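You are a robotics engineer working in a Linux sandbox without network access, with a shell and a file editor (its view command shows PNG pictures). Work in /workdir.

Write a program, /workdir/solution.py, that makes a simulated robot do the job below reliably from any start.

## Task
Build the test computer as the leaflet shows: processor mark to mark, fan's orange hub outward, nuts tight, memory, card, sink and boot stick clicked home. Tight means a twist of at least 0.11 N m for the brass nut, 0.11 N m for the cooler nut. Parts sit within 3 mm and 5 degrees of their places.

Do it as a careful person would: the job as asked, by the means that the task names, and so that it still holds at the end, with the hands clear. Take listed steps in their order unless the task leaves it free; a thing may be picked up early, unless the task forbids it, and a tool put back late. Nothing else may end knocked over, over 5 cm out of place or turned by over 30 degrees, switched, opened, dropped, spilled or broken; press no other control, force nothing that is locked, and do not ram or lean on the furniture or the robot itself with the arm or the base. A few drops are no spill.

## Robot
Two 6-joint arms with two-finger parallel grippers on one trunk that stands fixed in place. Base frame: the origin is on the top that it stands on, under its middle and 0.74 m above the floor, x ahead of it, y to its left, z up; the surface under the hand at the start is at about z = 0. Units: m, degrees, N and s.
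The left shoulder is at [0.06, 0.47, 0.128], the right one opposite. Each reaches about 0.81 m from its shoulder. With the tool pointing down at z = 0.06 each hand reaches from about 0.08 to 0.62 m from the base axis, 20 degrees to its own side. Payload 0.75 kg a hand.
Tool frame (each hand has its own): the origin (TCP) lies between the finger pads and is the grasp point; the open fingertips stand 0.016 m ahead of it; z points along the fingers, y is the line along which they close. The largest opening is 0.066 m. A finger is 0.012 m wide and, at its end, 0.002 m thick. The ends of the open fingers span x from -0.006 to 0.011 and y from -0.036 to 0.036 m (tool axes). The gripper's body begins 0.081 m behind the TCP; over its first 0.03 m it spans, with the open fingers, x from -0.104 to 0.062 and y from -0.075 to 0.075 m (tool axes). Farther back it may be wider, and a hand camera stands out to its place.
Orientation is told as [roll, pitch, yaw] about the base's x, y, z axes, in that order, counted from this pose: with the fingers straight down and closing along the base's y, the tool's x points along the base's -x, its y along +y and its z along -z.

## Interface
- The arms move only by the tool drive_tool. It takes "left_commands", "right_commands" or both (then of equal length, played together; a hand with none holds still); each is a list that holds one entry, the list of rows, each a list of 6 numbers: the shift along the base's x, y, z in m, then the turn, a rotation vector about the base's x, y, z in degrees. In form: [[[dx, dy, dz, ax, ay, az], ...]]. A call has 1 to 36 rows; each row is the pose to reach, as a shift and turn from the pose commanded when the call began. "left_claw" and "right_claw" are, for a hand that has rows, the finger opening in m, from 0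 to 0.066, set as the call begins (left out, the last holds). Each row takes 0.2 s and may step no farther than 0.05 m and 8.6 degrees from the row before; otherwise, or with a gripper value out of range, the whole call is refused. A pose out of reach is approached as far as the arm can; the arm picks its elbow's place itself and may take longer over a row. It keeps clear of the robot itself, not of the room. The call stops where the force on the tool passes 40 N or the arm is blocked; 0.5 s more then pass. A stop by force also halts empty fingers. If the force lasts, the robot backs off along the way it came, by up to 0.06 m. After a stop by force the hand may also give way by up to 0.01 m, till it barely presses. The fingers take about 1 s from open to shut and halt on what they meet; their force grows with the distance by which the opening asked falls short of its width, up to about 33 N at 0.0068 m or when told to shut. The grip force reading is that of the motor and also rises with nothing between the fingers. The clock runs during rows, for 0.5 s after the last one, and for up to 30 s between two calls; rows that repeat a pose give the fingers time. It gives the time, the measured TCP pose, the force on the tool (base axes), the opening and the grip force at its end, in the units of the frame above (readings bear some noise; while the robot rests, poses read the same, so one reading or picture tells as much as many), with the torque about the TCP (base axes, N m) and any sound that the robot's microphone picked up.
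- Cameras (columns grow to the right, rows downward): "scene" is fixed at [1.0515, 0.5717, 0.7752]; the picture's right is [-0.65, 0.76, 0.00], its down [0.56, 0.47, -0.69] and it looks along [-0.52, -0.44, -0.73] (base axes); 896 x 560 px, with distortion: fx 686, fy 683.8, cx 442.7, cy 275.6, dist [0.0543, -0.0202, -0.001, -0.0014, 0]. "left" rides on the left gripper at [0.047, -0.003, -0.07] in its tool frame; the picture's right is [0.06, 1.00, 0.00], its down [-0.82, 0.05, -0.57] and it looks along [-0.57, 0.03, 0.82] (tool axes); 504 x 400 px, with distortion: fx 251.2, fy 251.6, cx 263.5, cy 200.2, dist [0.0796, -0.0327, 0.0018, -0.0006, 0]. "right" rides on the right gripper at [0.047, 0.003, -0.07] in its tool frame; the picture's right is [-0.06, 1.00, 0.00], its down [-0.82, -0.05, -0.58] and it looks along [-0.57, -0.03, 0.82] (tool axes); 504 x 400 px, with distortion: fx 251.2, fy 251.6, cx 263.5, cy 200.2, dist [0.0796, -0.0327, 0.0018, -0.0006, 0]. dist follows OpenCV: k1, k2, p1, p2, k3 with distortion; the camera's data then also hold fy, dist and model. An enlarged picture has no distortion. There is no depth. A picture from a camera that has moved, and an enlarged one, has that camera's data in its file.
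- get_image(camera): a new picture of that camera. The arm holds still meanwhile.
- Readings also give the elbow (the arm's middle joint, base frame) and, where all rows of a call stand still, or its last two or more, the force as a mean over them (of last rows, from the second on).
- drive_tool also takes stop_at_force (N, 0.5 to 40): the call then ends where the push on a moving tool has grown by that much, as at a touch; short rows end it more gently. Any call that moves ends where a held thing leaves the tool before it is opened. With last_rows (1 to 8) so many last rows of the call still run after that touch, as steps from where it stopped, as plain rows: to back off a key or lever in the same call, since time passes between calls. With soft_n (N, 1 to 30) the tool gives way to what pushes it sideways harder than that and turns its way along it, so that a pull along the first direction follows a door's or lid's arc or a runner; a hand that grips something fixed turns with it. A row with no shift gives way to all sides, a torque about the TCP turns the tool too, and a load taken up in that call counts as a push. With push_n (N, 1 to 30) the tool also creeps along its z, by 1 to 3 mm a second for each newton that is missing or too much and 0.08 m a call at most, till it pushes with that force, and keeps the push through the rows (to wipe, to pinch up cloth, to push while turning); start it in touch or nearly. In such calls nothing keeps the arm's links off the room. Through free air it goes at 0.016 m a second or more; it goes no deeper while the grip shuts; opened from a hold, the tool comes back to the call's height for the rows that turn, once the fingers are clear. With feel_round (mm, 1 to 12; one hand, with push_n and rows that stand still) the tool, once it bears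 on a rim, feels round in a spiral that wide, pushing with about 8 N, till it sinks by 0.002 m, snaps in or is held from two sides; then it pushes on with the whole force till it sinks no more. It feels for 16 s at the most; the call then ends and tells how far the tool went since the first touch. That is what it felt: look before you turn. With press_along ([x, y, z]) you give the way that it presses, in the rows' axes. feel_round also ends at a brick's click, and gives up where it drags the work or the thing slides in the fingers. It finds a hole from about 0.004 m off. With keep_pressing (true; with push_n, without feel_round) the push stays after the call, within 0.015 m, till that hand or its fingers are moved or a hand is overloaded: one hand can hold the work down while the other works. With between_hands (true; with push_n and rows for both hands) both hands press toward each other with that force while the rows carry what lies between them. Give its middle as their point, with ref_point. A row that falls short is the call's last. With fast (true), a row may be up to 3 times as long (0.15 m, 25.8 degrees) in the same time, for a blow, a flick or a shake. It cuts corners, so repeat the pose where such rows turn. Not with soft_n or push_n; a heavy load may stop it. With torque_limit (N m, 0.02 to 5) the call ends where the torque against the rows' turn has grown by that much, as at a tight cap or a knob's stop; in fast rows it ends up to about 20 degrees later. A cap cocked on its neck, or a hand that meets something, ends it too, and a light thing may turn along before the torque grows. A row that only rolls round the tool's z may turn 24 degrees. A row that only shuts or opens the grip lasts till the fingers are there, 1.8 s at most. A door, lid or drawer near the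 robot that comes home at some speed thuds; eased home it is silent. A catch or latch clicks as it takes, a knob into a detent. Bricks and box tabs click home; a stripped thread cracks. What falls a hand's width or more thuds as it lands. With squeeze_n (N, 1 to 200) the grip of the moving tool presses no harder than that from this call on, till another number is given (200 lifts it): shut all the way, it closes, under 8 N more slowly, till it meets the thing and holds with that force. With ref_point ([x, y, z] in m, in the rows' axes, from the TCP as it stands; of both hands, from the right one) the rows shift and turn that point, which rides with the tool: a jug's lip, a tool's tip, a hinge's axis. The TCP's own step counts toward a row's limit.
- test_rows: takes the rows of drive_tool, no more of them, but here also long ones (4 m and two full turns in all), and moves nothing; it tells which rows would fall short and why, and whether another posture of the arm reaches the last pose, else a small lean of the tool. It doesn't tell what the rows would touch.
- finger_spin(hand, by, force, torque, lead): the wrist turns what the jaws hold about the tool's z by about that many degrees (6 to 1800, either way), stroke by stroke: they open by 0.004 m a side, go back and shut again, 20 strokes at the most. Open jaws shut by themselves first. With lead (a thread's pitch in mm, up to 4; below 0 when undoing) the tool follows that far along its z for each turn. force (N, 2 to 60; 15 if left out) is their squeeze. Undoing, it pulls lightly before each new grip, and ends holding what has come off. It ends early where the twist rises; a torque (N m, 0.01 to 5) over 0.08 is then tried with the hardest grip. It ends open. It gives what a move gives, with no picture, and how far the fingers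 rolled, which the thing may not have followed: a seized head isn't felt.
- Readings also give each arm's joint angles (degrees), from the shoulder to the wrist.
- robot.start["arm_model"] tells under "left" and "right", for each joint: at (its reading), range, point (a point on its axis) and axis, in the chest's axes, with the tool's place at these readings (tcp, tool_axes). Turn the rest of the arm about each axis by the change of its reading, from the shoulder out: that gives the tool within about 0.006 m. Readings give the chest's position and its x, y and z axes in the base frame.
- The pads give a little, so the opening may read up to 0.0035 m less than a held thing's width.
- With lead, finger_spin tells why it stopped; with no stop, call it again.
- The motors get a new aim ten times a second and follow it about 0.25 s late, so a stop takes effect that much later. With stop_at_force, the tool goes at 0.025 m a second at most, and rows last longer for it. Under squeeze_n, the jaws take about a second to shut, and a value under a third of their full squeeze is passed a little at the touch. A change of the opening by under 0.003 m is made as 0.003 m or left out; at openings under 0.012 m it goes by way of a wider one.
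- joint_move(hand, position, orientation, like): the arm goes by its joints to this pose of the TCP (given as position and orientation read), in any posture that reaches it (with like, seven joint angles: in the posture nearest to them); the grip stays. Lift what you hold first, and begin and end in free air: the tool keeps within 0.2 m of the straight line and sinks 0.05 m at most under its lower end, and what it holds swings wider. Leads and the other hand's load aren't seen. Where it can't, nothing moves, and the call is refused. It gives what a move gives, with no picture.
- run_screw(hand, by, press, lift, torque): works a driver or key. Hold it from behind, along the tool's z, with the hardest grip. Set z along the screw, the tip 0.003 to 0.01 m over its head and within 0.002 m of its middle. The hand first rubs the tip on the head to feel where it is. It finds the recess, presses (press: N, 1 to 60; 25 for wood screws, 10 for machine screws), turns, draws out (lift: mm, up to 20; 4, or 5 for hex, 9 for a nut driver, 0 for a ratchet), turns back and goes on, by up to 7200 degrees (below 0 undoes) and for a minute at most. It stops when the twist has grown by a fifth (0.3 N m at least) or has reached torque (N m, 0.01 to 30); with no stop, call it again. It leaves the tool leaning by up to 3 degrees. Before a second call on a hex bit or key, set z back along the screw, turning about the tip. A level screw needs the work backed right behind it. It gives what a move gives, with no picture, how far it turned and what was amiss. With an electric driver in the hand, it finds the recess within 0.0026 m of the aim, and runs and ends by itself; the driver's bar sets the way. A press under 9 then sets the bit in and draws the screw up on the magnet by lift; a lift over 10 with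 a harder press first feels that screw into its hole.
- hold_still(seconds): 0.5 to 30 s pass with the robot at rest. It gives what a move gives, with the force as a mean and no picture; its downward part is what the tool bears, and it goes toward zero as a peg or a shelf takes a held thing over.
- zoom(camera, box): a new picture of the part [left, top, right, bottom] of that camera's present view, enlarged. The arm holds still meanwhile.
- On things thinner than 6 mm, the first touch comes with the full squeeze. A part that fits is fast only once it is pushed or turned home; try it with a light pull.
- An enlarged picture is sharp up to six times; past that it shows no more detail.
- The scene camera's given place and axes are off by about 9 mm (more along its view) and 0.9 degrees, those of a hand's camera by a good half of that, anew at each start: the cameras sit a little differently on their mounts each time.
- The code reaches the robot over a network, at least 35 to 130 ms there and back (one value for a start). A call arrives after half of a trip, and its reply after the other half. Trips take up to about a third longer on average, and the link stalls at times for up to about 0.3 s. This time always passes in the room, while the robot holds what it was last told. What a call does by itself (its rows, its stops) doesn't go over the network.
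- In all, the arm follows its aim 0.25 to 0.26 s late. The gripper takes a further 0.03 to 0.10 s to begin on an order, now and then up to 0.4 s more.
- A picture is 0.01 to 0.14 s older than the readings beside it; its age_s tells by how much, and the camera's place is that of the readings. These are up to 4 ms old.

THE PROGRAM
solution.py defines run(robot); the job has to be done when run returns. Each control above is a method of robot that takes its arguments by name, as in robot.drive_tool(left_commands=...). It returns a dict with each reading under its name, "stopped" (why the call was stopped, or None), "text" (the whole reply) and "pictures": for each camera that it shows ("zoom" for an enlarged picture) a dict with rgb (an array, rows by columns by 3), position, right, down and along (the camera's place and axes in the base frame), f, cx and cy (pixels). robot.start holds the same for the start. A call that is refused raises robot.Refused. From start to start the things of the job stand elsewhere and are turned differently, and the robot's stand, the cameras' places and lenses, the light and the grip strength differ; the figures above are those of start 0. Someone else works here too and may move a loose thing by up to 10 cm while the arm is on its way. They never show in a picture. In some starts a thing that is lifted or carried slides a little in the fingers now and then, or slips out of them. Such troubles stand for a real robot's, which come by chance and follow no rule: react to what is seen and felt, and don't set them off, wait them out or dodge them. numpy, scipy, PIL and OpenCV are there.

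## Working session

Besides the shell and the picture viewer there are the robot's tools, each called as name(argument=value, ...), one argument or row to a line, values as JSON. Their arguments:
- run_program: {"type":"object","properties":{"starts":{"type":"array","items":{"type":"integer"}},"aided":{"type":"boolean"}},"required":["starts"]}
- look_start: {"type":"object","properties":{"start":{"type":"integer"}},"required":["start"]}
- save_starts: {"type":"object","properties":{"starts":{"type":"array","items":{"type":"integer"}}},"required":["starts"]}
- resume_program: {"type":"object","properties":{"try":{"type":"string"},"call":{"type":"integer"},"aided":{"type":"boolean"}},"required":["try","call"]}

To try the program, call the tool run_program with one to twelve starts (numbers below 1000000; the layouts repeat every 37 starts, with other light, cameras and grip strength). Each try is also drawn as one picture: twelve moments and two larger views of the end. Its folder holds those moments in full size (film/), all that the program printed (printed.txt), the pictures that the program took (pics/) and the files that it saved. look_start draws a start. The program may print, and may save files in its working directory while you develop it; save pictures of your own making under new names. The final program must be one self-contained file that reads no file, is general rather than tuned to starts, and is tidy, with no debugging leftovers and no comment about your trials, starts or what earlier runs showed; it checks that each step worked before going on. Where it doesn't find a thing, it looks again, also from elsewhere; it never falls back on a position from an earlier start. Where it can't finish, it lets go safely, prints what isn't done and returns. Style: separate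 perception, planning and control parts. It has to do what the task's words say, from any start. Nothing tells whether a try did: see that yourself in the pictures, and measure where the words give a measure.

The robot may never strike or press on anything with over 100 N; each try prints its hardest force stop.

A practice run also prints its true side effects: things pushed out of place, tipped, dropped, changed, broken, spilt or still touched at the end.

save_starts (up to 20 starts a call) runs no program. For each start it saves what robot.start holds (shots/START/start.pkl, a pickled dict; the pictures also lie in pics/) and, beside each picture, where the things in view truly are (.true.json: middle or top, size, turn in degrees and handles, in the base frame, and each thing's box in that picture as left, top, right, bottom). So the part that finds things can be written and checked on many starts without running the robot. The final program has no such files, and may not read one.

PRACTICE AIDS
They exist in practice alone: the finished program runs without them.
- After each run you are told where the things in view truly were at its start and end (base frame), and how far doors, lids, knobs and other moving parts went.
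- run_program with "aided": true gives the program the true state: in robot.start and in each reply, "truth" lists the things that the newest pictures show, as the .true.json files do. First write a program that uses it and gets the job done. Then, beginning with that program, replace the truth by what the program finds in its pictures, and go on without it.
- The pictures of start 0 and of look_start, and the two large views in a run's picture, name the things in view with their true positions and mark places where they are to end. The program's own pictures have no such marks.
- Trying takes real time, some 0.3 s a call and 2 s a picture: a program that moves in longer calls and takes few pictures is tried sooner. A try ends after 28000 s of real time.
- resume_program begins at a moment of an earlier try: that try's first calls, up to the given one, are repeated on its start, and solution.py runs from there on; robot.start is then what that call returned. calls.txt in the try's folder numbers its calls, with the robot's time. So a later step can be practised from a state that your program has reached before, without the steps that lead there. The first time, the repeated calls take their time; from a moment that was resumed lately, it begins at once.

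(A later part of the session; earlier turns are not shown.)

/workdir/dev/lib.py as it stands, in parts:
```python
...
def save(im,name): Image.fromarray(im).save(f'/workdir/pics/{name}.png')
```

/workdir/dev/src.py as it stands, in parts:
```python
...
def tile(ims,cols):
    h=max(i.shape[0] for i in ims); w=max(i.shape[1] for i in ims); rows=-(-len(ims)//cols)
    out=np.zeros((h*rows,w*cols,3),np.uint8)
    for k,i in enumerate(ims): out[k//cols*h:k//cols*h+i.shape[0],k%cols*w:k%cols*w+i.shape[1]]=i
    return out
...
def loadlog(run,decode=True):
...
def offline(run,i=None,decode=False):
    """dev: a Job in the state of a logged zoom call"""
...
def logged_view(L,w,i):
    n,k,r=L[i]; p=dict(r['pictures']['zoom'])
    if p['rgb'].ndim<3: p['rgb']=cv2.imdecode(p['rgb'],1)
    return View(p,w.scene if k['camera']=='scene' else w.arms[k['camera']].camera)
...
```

View /workdir/pics/t.png

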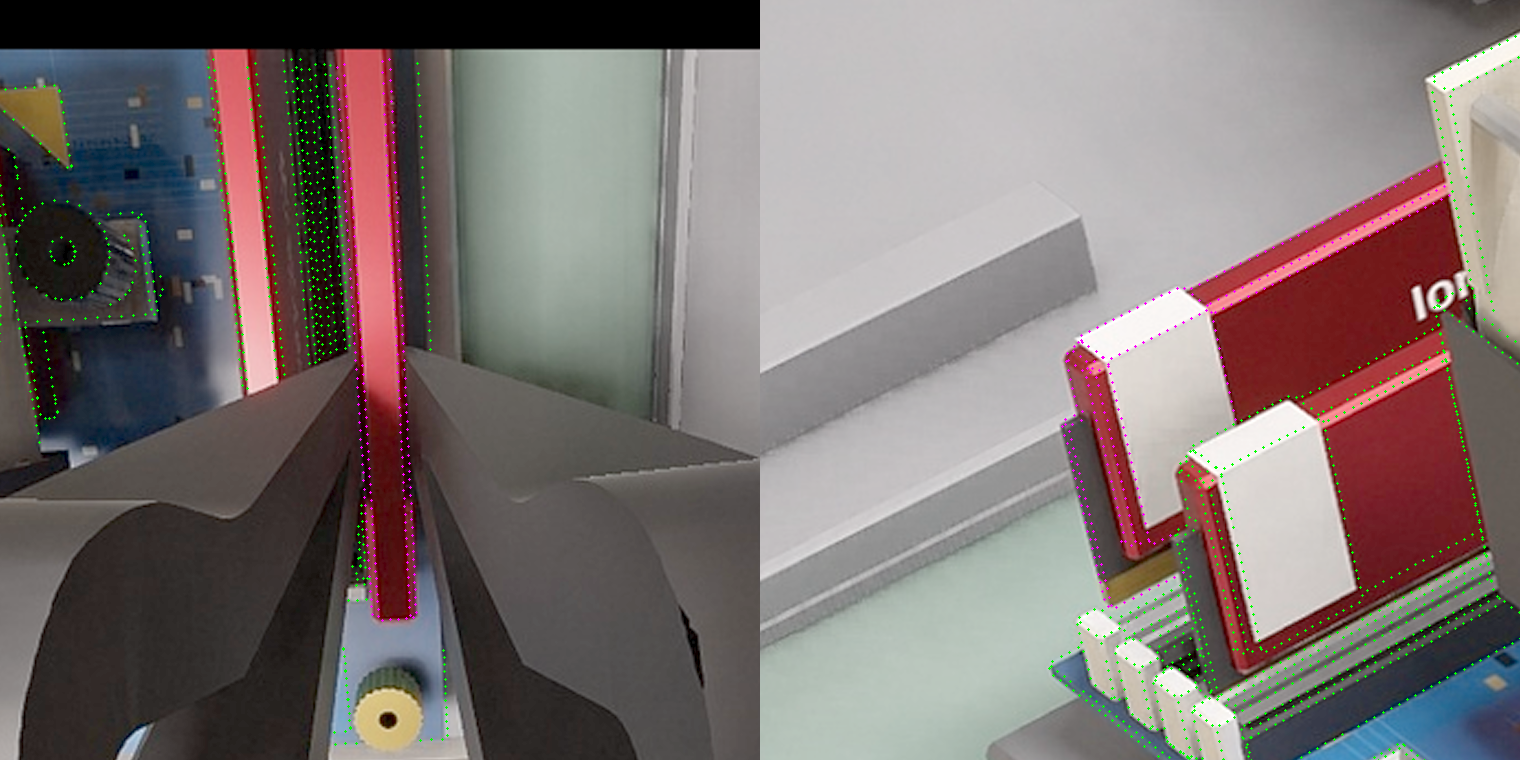

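```bash
cd /workdir; f(){ grep -v -E 'crept|guess|travel' | sed -e 's/  */ /g; s/np.True_/T/g' | cut -c1-125; }; awk '/===== 1 /,/===== 2/' runs/016_start166/log.txt | f | head -24;  ./lg 016_start166 | grep -E 'locate|ROUTE brass' | head -8; awk '/===== 1 /,/===== 2/' runs/016_start155/log.txt | f | grep -v '#' | head -16; awk '/===== 2 /,/===== 3/' runs/016_start148/log.txt | f | grep -v '#' | head -12; cat > /tmp/f.py <<'EOF'
from src import *
a=[]
for d,idx in((166,range(82,101)),(155,range(100,119))):
    L=loadlog(f'016_start{d}',False)
    z=[i for i in idx if L[i][0]=='zoom'][-3:]
    for i in z:
        L,J,w=offline(L,i); v=logged_view(L,w,i); a.append(v.rgb)
save(tile(a,3),'t')
EOF
./py /tmp/f.py
```

```text
[81 93] ===== 1 brass nut on the board
[81 93] ROUTE brass nut [('l', 1, 15), ('l', 3, 15), ('r', 2, 15), ('r', 1, 15)] False
[85 114] #46 left trays: ok s=0.80 n=255 z=1.0 [-0.5 0.2 -0.7] [-0.1 -0.1 0.1]
[85 114] #47 left brass nut: ok s=0.71 n=147 z=3.0 [-1.7 -2. -0.2] [-0.1 -0.2 -0.5]
[87 116] BLOCKED [ 0.85 0.41 -6.25] [-6.19 0.78 9.51]
[90 117] #48 left trays: ok s=0.79 n=252 z=0.5 [ 0. -0. -0.1] [-0. -0.1 0. ]
[90 117] #49 left brass nut: ok s=0.70 n=155 z=0.5 [0.1 0.1 0.1] [-0.1 -0.1 0.2]
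[93 120] BLOCKED [-0.13 0.52 -5.88] [-7.89 1.39 8.91]
[96 121] #50 left trays: ok s=0.80 n=246 z=0.6 [-0. 0.2 -0.1] [-0. -0. 0.]
[96 121] #51 left brass nut: ok s=0.72 n=158 z=0.5 [-0.1 0. 0.1] [-0.1 -0.1 -0. ]
[99 124] BLOCKED [-0.85 0. -5.68] [-6.69 2.39 9.31]
brass nut on the board: the fingers don't get round the brass nut
[100 125] TROUBLE Missing("the fingers don't get round the brass nut") 
[102 126] #52 scene frame: ok s=0.69 n=420 z=0.9 [-0.2 -0.5 0.1] [-0.1 0. 0. ]
[104 131] #53 scene trays: ok s=0.68 n=354 z=1.0 [-0. -0.1 0. ] [ 0. 0. -0.]
[105 131] #54 scene brass nut: ok s=0.90 n=107 z=0.2 [ 0.1 0.1 -0.1] [-0.3 0.5 -0.2]
[106 131] #55 scene trays: ok s=0.52 n=314 z=1.2 [0.1 0.1 0. ] [-0. -0. -0.]
[106 131] #56 scene frame: NO s=0.00 n=0 z=0.0 [0. 0. 0.] [0. 0. 0.]
[108 144] #57 left trays: ok s=0.70 n=453 z=2.0 [0.2 0.2 0.4] [ 0.5 -0. 0.2]
[108 144] #58 left frame: NO s=0.00 n=0 z=0.0 [0. 0. 0.] [0. 0. 0.]
[110 148] #59 left trays: ok s=0.66 n=346 z=2.7 [0.4 1.3 1.7] [ 0.2 -0.1 0.1]
[110 148] #60 left frame: NO s=0.00 n=0 z=0.0 [0. 0. 0.] [0. 0. 0.]
[110 148] locate brass nut 13 0.84 1.96 3 [ 30.7 455.7 0.6 0.7 -0. -1.5]
[110 148] ROUTE brass nut [('l', 2, 14), ('l', 3, 15), ('r', 2, 15), ('r', 1, 15)] False
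[81 93] ROUTE brass nut [('l', 1, 15), ('l', 3, 15), ('r', 2, 15), ('r', 1, 15)] False
[110 148] locate brass nut 13 0.84 1.96 3 [ 30.7 455.7 0.6 0.7 -0. -1.5]
[110 148] ROUTE brass nut [('l', 2, 14), ('l', 3, 15), ('r', 2, 15), ('r', 1, 15)] False
[138 198] locate brass nut 13 0.84 2.02 3 [ 30.6 455.7 0.6 0.7 0. -1.5]
[138 198] ROUTE brass nut [('l', 2, 14), ('l', 3, 15), ('r', 2, 15), ('r', 1, 15)] False
[168 250] locate brass nut 13 0.85 1.99 3 [ 30.6 455.8 0.6 0.8 -0. -1.2]
[168 250] ROUTE brass nut [('l', 2, 14), ('l', 2, 15), ('r', 2, 15), ('r', 1, 15)] False
[199 302] locate brass nut 13 0.84 2.09 3 [ 30.4 455.5 0.5 0.5 0.2 -1.2]
[102 103] ===== 1 brass nut on the board
[102 103] ROUTE brass nut [('l', 3, 22), ('l', 3, 23), ('r', 4, 37), ('r', 4, 37)] False
[108 144] BLOCKED [ 0.11 0.58 -7.16] [-7.49 0.21 7.51]
[112 147] BLOCKED [-1.38 0.19 -7.32] [-0.99 0.9 6.1 ]
[117 150] BLOCKED [ 0.6 -0.07 -6.54] [-11.69 0.41 6.92]
brass nut on the board: the fingers don't get round the brass nut
[118 151] TROUBLE Missing("the fingers don't get round the brass nut") 
[130 170] locate brass nut 13 0.84 2.26 3 [128.7 457.9 0.5 -0.2 0.1 7.3]
[130 170] ROUTE brass nut [('l', 3, 23), ('l', 3, 23), ('r', 3, 37), ('r', 4, 37)] False
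[139 198] at grasp 1.94 False [ 1.24 -0.1 1.27] [ 0.29 1.01 -4. ]
[140 200] grip brass nut 14.7 15.7 32.4
[143 201] taken [-0.51 0.61 -4.4 ] 14.7 [-1.6 0. -0.5 0.2 -0. -0.1]
[146 206] sight [1 1] [-0.1 -2.5 16.7 -1. -0.4 -0.1]
[148 208] lower -0.5 1.5 [0. 0.] 0.0 [ 1.4 -0.5 0.3 0. -0.4 -0.9] [-4.58 3.6 3.72]
[151 211] ROUTE brass nut [('r', 4, 38), ('r', 4, 38)] False
[160 226] at grasp 0.45 False [0.37 0.02 0.21] [-1.21 -1.7 -1.6 ]
[276 426] ===== 2 brass nut on the board
[276 426] ROUTE brass nut [('l', 2, 30), ('l', 4, 30)] False
[285 443] at grasp 0.68 False [-0.47 -0.02 0.24] [-3.7 3. 2.8]
[286 444] grip brass nut 14.7 15.7 33.0
[289 445] taken [-0.6 -1.4 -4.3] 14.7 [ 1. -0. -0.9 -0.1 -1.5 -0. ]
[294 454] sight [1 1 1 0] [ 0.7 -2.8 21.6 -0.2 -0.3 0.2]
[297 456] sight [1 1 1 0] [-0.4 0.1 10.5 0.3 0.1 -0.7]
[299 458] enter 0 0.63
[300 459] lower 2.2 2 [0. 0.] 0.0 [ 1.1 0.2 5.3 -0. 0.1 -1.1] [-7.2 5.1 3.79]
[301 460] lower 3.84 3 [-1.09 -0.71] 1.0 [ 1.1 0.2 5.3 -0. 0. -1.4] [ 5.2 -0.5 1.1]
[302 461] lower 3.84 3 [1.09 0.71] 1.0 [ 1. 0.2 5.3 0. 0.1 -1.5] [-9.6 4.7 4.39]
[303 462] lower 3.83 3 [ 0.71 -1.09] 1.0 [ 1.1 0.2 5.2 0.1 0.1 -1.5] [-5.2 6.71 7.89]
```

View /workdir/pics/t.png

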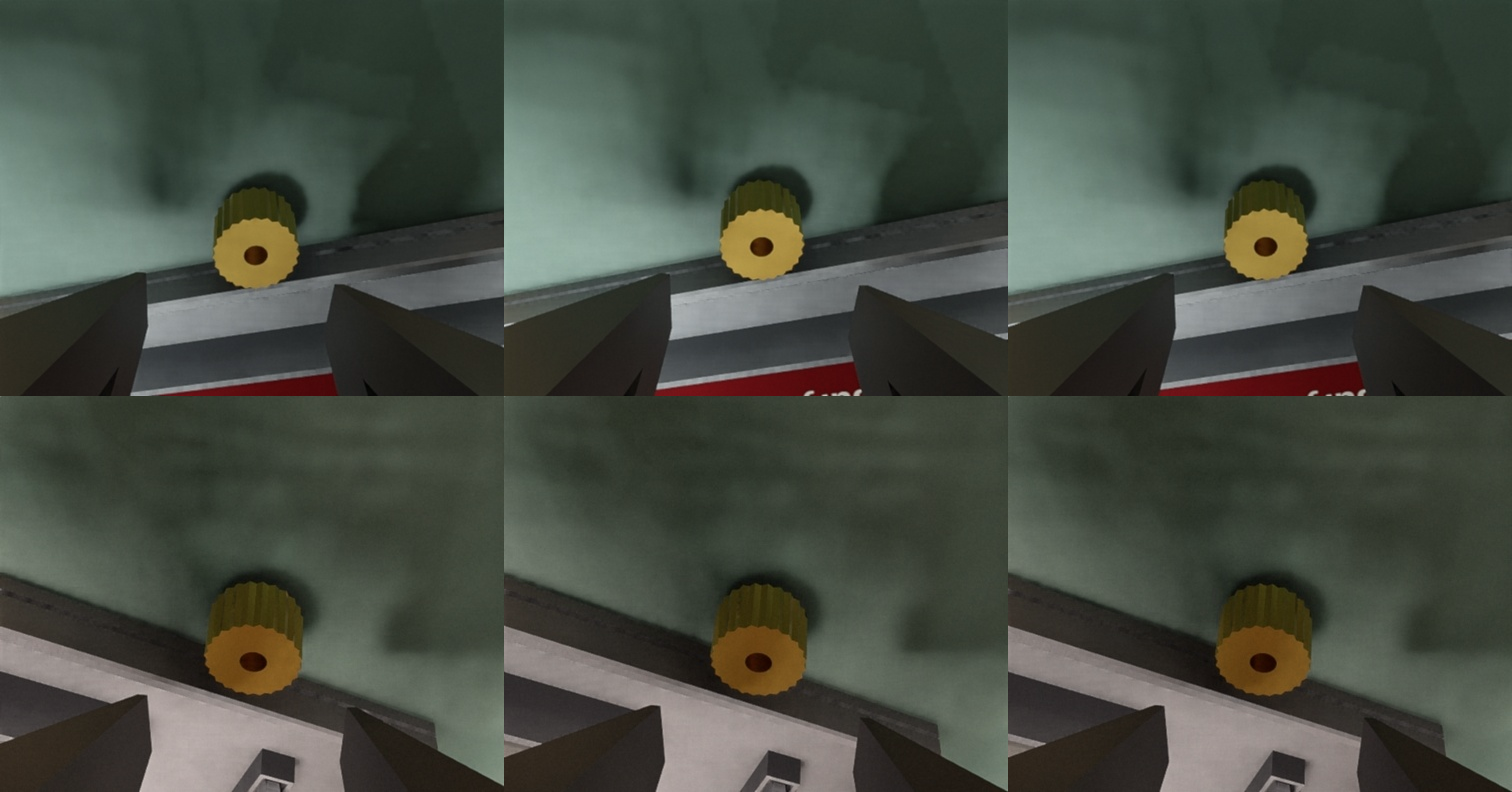

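```bash
cd /workdir; f(){ grep -v -E 'crept|guess|travel|#' | sed -e 's/  */ /g; s/np.True_/T/g' | cut -c1-110; }; awk '/===== 1 /,/===== 2/' runs/016_start148/log.txt | f | awk '/enter 0/,0' | awk '/enter/{n=0} {n++} n<=3 || !/lower/' | head -32; awk '/===== 2 /,/===== 3/' runs/016_start148/log.txt | f | awk '/REVIEW/,0' | grep -v stroke | head -10; echo; awk '/===== 14/,0' runs/016_start153/log.txt | f | awk '/STROKE/,0' | grep -v TEXT | head -36 | cut -c1-90
```

```text
[145 198] enter 0 0.75
[146 199] lower 2.2 2 [0. 0.] 0.0 [ 0.5 1.1 8.4 0.3 -0.3 1.3] [11. 6.51 7.29]
[147 200] lower 6.86 3 [0.27 1.27] 1.0 [ 0. 0.9 7.9 -0.2 0.1 0.8] [-3.6 -3.49 4.7 ]
[161 210] sight [1 1 1 0] [-0.6 1.6 16.1 0.4 0.6 0.5]
[164 213] enter 1 0.89
[165 214] lower 2.2 2 [0. 0.] 0.0 [ 2.2 1. 8.3 0.4 -0.5 0.7] [10.2 6.91 8.39]
[166 215] lower 6.78 3 [0.34 1.62] 1.0 [ 1.2 1.3 8.3 0. -0.2 -0.1] [3.7 1.91 6.5 ]
[179 224] sight [1 1 1 0] [ 0.1 -0.2 13.1 -0.9 0.6 0.1]
[182 227] enter 2 0.63
[183 228] lower 2.2 2 [0. 0.] 0.0 [ 1.3 0.4 9.3 0.2 -0.2 1. ] [ 9.7 5.11 10.19]
[184 229] lower 7.84 3 [0.41 1.96] 1.0 [ 1.9 0.8 9.3 0.1 -0.2 0.8] [-9.2 -7.49 4.71]
[194 235] sight [1 1 1 0] [-1.7 0.2 12. -0.5 0.5 0.9]
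[197 239] enter 3 1.34
[198 239] lower 2.2 2 [0. 0.] 0.0 [ 0.7 0.6 10.1 0.3 -0.3 0.3] [ 8.9 3.81 10.5 ]
[199 240] lower 8.56 3 [0.48 2.3 ] 1.0 [ 1.5 1.1 9.5 0.1 -0.2 0. ] [-7.9 -7.79 5.01]
[207 245] sight [1 1 1 0] [-1.3 -0.5 11.1 -0.2 0.1 0.2]
[209 248] enter 4 0.61
[210 249] lower 2.2 2 [0. 0.] 0.0 [-0.2 -0. 9.4 0. 0.3 0.8] [-4.9 -4.59 11.11]
[211 250] lower 7.9 3 [0.55 2.64] 1.0 [ 1. 0.4 8.5 -0.2 0.4 0.8] [-10.1 -7.3 5.11]
brass nut on the board: the brass nut doesn't go into its place
[214 252] TROUBLE Trouble("the brass nut doesn't go into its place") 
[216 255] ROUTE brass nut [('r', 0, 44), ('r', 6, 43)] False
[219 256] sight [1 1 1 0] [ 0.2 -1.3 20.4 -0.1 0.1 0.2]
[222 258] sight [1 1 1 0] [-0.3 -0.8 11.6 -0.4 0.3 -0.1]
[225 262] enter 0 1.83
[226 262] lower 2.2 2 [0. 0.] 0.0 [ 0.3 0. 3.9 0.1 0.1 -0. ] [-12.1 -6.7 3.71]
[227 263] lower 2.36 3 [-0.07 1.3 ] 1.0 [0.3 0.1 3.9 0.1 0.1 0. ] [-9.1 -9.1 4.01]
[236 270] REVIEW brass nut [T, T] True 4.2 3.94 [-0. 0. 3.9 0.3 -0.1 -0.1]
[236 270] STROKE right 180.0 0.03
[245 283] at grasp 0.58 False [ 0.46 0.31 -0.07] [ 1.4 0.5 -4.1]
[246 288] stroke 3.85 0.15 [ 6.4 5.9 -1.31] 14.8
[248 299] stroke 3.5 0.11 [-1. -2.31 -6. ] 14.8
[311 467] REVIEW brass nut [T, T] True 4.2 4.17 [ 0.1 -0.1 4.2 0.3 -0.6 -1.3]
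[311 467] STROKE left 60.0 22.47
[318 478] at grasp 2.59 False [-0.99 0.21 -2.4 ] [ 3.7 -3.6 0.9]
[318 478] BLOCKED [-0.99 0.21 -2.4 ] [ 3.7 -3.6 0.9]
[325 482] BLOCKED [-2.23 1.51 -6.87] [ 5.2 -4.4 1. ]
[333 489] at grasp 5.09 False [-2.04 1.4 -4.43] [ 5.5 -4.8 1.4]
[333 489] BLOCKED [-2.04 1.4 -4.43] [ 5.5 -4.8 1.4]
brass nut on the board: the fingers don't get round the brass nut
[334 490] TROUBLE Missing("the fingers don't get round the brass nut") 
[346 513] locate brass nut 13 0.92 1.83 3 [46.2 45.1 29.1 0.2 -0.5 -1.2]

[1204 1860] STROKE left 180.0 0.1
[1211 1868] BLOCKED [-0.16 0.05 -6.24] [ 1.78 -4.51 3.1 ]
[1217 1872] at grasp 0.58 False [-0.19 0.44 0.05] [ 5.47 -6.24 2.79]
[1218 1878] stroke 3.85 0.09 [ 3.66 -5.42 -2.11] 14.8
[1220 1889] stroke 3.5 0.1 [ 5.24 -8.93 0.89] 14.8
[1222 1900] stroke 3.15 0.08 [ 3.57 -5.92 3.09] 14.6
[1224 1911] stroke 2.8 0.12 [ 3.86 -6.03 0.89] 14.6
[1226 1922] stroke 2.45 0.08 [ 7.84 -10.25 3.38] 14.6
[1228 1933] stroke 2.1 0.13 [ 5.65 -9.44 3.59] 14.6
[1231 1939] NUT 2.1 [ -0.1 0.3 2.1 0.2 -0.3 150. ]
[1232 1945] stroke 1.75 0.09 [ 9.13 -11.86 2.48] 14.6
[1234 1956] stroke 1.4 0.07 [ 6.13 -11.44 3.69] 14.6
[1236 1967] stroke 1.05 0.04 [ 5.34 -8.54 -1.11] 14.6
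[1238 1978] stroke 0.7 0.09 [ 6.24 -9.84 2.69] 14.6
[1240 1989] stroke 0.35 0.11 [ 3.45 -7.32 0.89] 14.6
[1242 2001] stroke 0.0 0.15 [ 7.24 -10.15 2.68] 14.6
[1245 2006] NUT 0.0 [ -0.1 0.1 -0.1 0.3 -0.3 150. ]
[1246 2013] stroke -0.35 0.19 [ 8.04 -9.45 1.68] 14.8
[1248 2024] STOPPED stopped in row 21 (left hand): the held thing left the tool; the comma
brass nut on the post: the brass nut isn't on its stud
[1250 2026] TROUBLE Missing("the brass nut isn't on its stud") 
[1262 2048] locate brass nut 6 0.86 1.3 3 [-97.8 104.7 139.8 0.4 -0.1 -81.1]
[1262 2048] STROKE left 180.0 0.15
[1272 2064] at grasp 5.82 False [-0.75 0.92 -5.71] [-5.67 6.44 -3.29]
[1272 2064] BLOCKED [-0.75 0.92 -5.71] [-5.67 6.44 -3.29]
[1279 2068] at grasp 0.63 False [ 0.02 -0.01 -0.48] [ 2.58 -4.32 2.49]
[1280 2074] stroke 3.85 0.16 [ 0.68 -2.5 -0. ] 14.6
[1282 2085] stroke 3.5 0.19 [ 6.45 -7.14 -0.32] 14.6
[1284 2096] stroke 3.15 0.19 [ 6.34 -9.64 1.58] 14.6
[1286 2107] stroke 2.8 0.14 [-1.29 3.61 -4.8 ] 14.6
[1288 2118] stroke 2.45 0.08 [ 4.16 -6.43 0.59] 14.6
[1290 2129] STOPPED stopped in row 23 (left hand): the held thing left the tool; the comma
brass nut on the post: the brass nut isn't on its stud
[1292 2132] TROUBLE Missing("the brass nut isn't on its stud") 
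[1303 2152] locate brass nut 10 0.87 1.36 3 [-94.8 101.8 139.8 -0.1 -0.5 68.5]
[1303 2152] STROKE left 165.0 7.4
```

```bash
cd /workdir; cat > /tmp/f.py <<'EOF'
from src import *
for d,i,h in((148,546,'left'),(148,718,'right'),(151,79,'right'),(154,998,'right')):
    L=loadlog(f'016_start{d}',False)
    for j in range(i-4,i+1):
        n,k,r=L[j]
        if n=='zoom': continue
        rows=np.array(k[h+'_commands'][0]) if n=='drive_tool' else None
        print(d,j,n,None if rows is None else len(rows),r['t'],r[h+'_position'],r[h+'_opening'],r[h+'_grip_force'],[l for l in r['text'].split('\n') if 'heard' in l])
EOF
./py /tmp/f.py; for a in "148 546" "148 718" "154 998"; do set -- $a; ./lg 016_start$1 | awk -v n=$2 '{s=$1; gsub(/\[/,"",s)} s+0>=n && s+0<n+60' | grep -E 'locate|ROUTE|grip|SWING|taken' | head -4 | cut -c1-120; done; grep -h taken runs/016_*/log.txt | sed -e 's/.*\] *[0-9.]* \[//; s/\]//' | awk '{if ($1*$1+$3*$3>9 || $5*$5>9) print}' | head -20; grep -h -c UNSEEN runs/016_*/log.txt | tr '\n' ' '
```

```text
148 542 joint_move None 856.8 [0.5805, 0.2791, 0.0261] 0.0488 0.1 []
148 543 drive_tool 1 858.1 [0.5811, 0.2787, 0.0273] 0.0347 33.5 []
148 544 drive_tool 3 859.3 [0.5803, 0.2795, 0.0556] 0.0346 33.5 []
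148 546 drive_tool 10 861.3 [0.5663, 0.2505, 0.0875] 0.0 25.3 []
148 718 drive_tool 1 1110.1 [0.4157, -0.0051, 0.1617] 0.0 25.7 []
151 75 drive_tool 1 101.4 [0.5158, -0.3754, 0.0363] 0.0442 33.2 []
151 76 drive_tool 3 102.6 [0.516, -0.3763, 0.0619] 0.0442 32.8 []
151 79 drive_tool 13 106.8 [0.4157, -0.0807, 0.0685] 0.021 0.1 []
154 994 joint_move None 1762.1 [0.4046, 0.0319, 0.1198] 0.0386 0.1 []
154 995 joint_move None 1762.9 [0.404, 0.0323, 0.1093] 0.0386 0.0 []
154 996 joint_move None 1763.8 [0.404, 0.0325, 0.1094] 0.0386 0.1 []
154 997 drive_tool 1 1764.6 [0.4039, 0.0325, 0.1094] 0.0241 33.2 []
154 998 drive_tool 3 1766.4 [0.403, 0.0316, 0.1415] 0.0 26.1 []
[565 886] locate processor 7 0.79 -0.05 3 [ 77. 235.3 11.7 0.1 -0. 1.5]
[566 886] ROUTE processor [('l', 3, 15), ('l', 4, 15), ('r', 6, 37), ('r', 4, 37)] False
[576 919] grip processor 36.3 35.0 33.5
[578 920] taken [ 1.9 0.4 -3.6] 36.7 [ 0.7 -0. -1.6 0.5 -0.7 0.2]
[731 1156] locate tower cooler 13 0.7 1.29 3 [-89.2 -36.8 26.1 1.8 2.1 93.5]
[731 1156] ROUTE tower cooler [('r', 3, 30), ('r', 16, 30)] False
[741 1201] grip tower cooler 39.6 40.0 33.1
[745 1202] taken [ 5.21 3.49 -5.2 ] 39.6 [ 1.9 0.7 0.6 -0.7 0.7 0.3]
[1012 1789] locate fan 10 0.7 1.06 3 [-94. 55. 26.1 0.9 0.7 90.1]
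[1013 1789] ROUTE fan [('r', 6, 30), ('r', 4, 30)] False
[1022 1834] grip fan 24.1 25.0 33.3
[1024 1836] taken [-0.72 -0.09 -3.7 ] 24.1 [-0. -0.9 2.5 0.7 -1.1 -0.1]
 3.3  0.   1.   0.3  0.6 -0.2
 2.8 -1.5  1.5  1.2  2.4  0. 
 3.5 -1.3 -0.   1.   2.   0.2
-0.3  0.1 -3.3 -0.2 -1.4 -0.5
-2.9  0.1  1.   0.   0.4  0.2
-3.5  0.   2.2 -0.1 -0.1  0.2
-3.1  0.1  2.5  0.   0.   0.1
-0.7  0.1  3.4 -0.2 -1.   0.4
-5.9 -0.1  0.3  0.1 -3.   0.1
-4.4  0.2  0.7 -0.1 -2.3  0. 
-3.4 -0.7  0.5  0.6 -2.1  0.1
0 0 0 0 0 0 0 0 0 0 0 0 
```

```bash
cd /workdir; wc src/*.py; ls dev; cat solution.py
```

```text
   233   1082   9559 src/a_geometry.py
   221   1697  11922 src/b_models.py
   174   1245   9487 src/b_parts.py
   540   3340  28324 src/c_vision.py
    79    480   3913 src/d_kinematics.py
   248   1161  10726 src/e_estimate.py
   203   1422  12505 src/f_eyes.py
   691   4540  35573 src/g_planning.py
   251   1417  12509 src/h_control.py
   477   2959  26391 src/i_skills.py
   237   1159  11750 src/j_job.py
  3354  20502 172659 total
__pycache__
ba.py
dry.py
ed.py
feas.py
fing.py
he.py
kin.py
lib.py
mfit.py
model0.py
model1.py
model2.py
mosaic.py
rec.py
servo.py
servo2.py
src.py
steps.py
times.py
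import sys; sys.path.insert(0,'/workdir/dev')
from src import *
def run(robot):
    robot,n,J=begin(robot); robot.cap=2300
    steps=list(range(18))
    say=sys.stdout; sys.stdout=OUT[0]
    try: drive_steps(robot,n,J,steps)
    finally: sys.stdout=say
    print('not done',[i for i in steps if J.steps[i] not in J.done])
```

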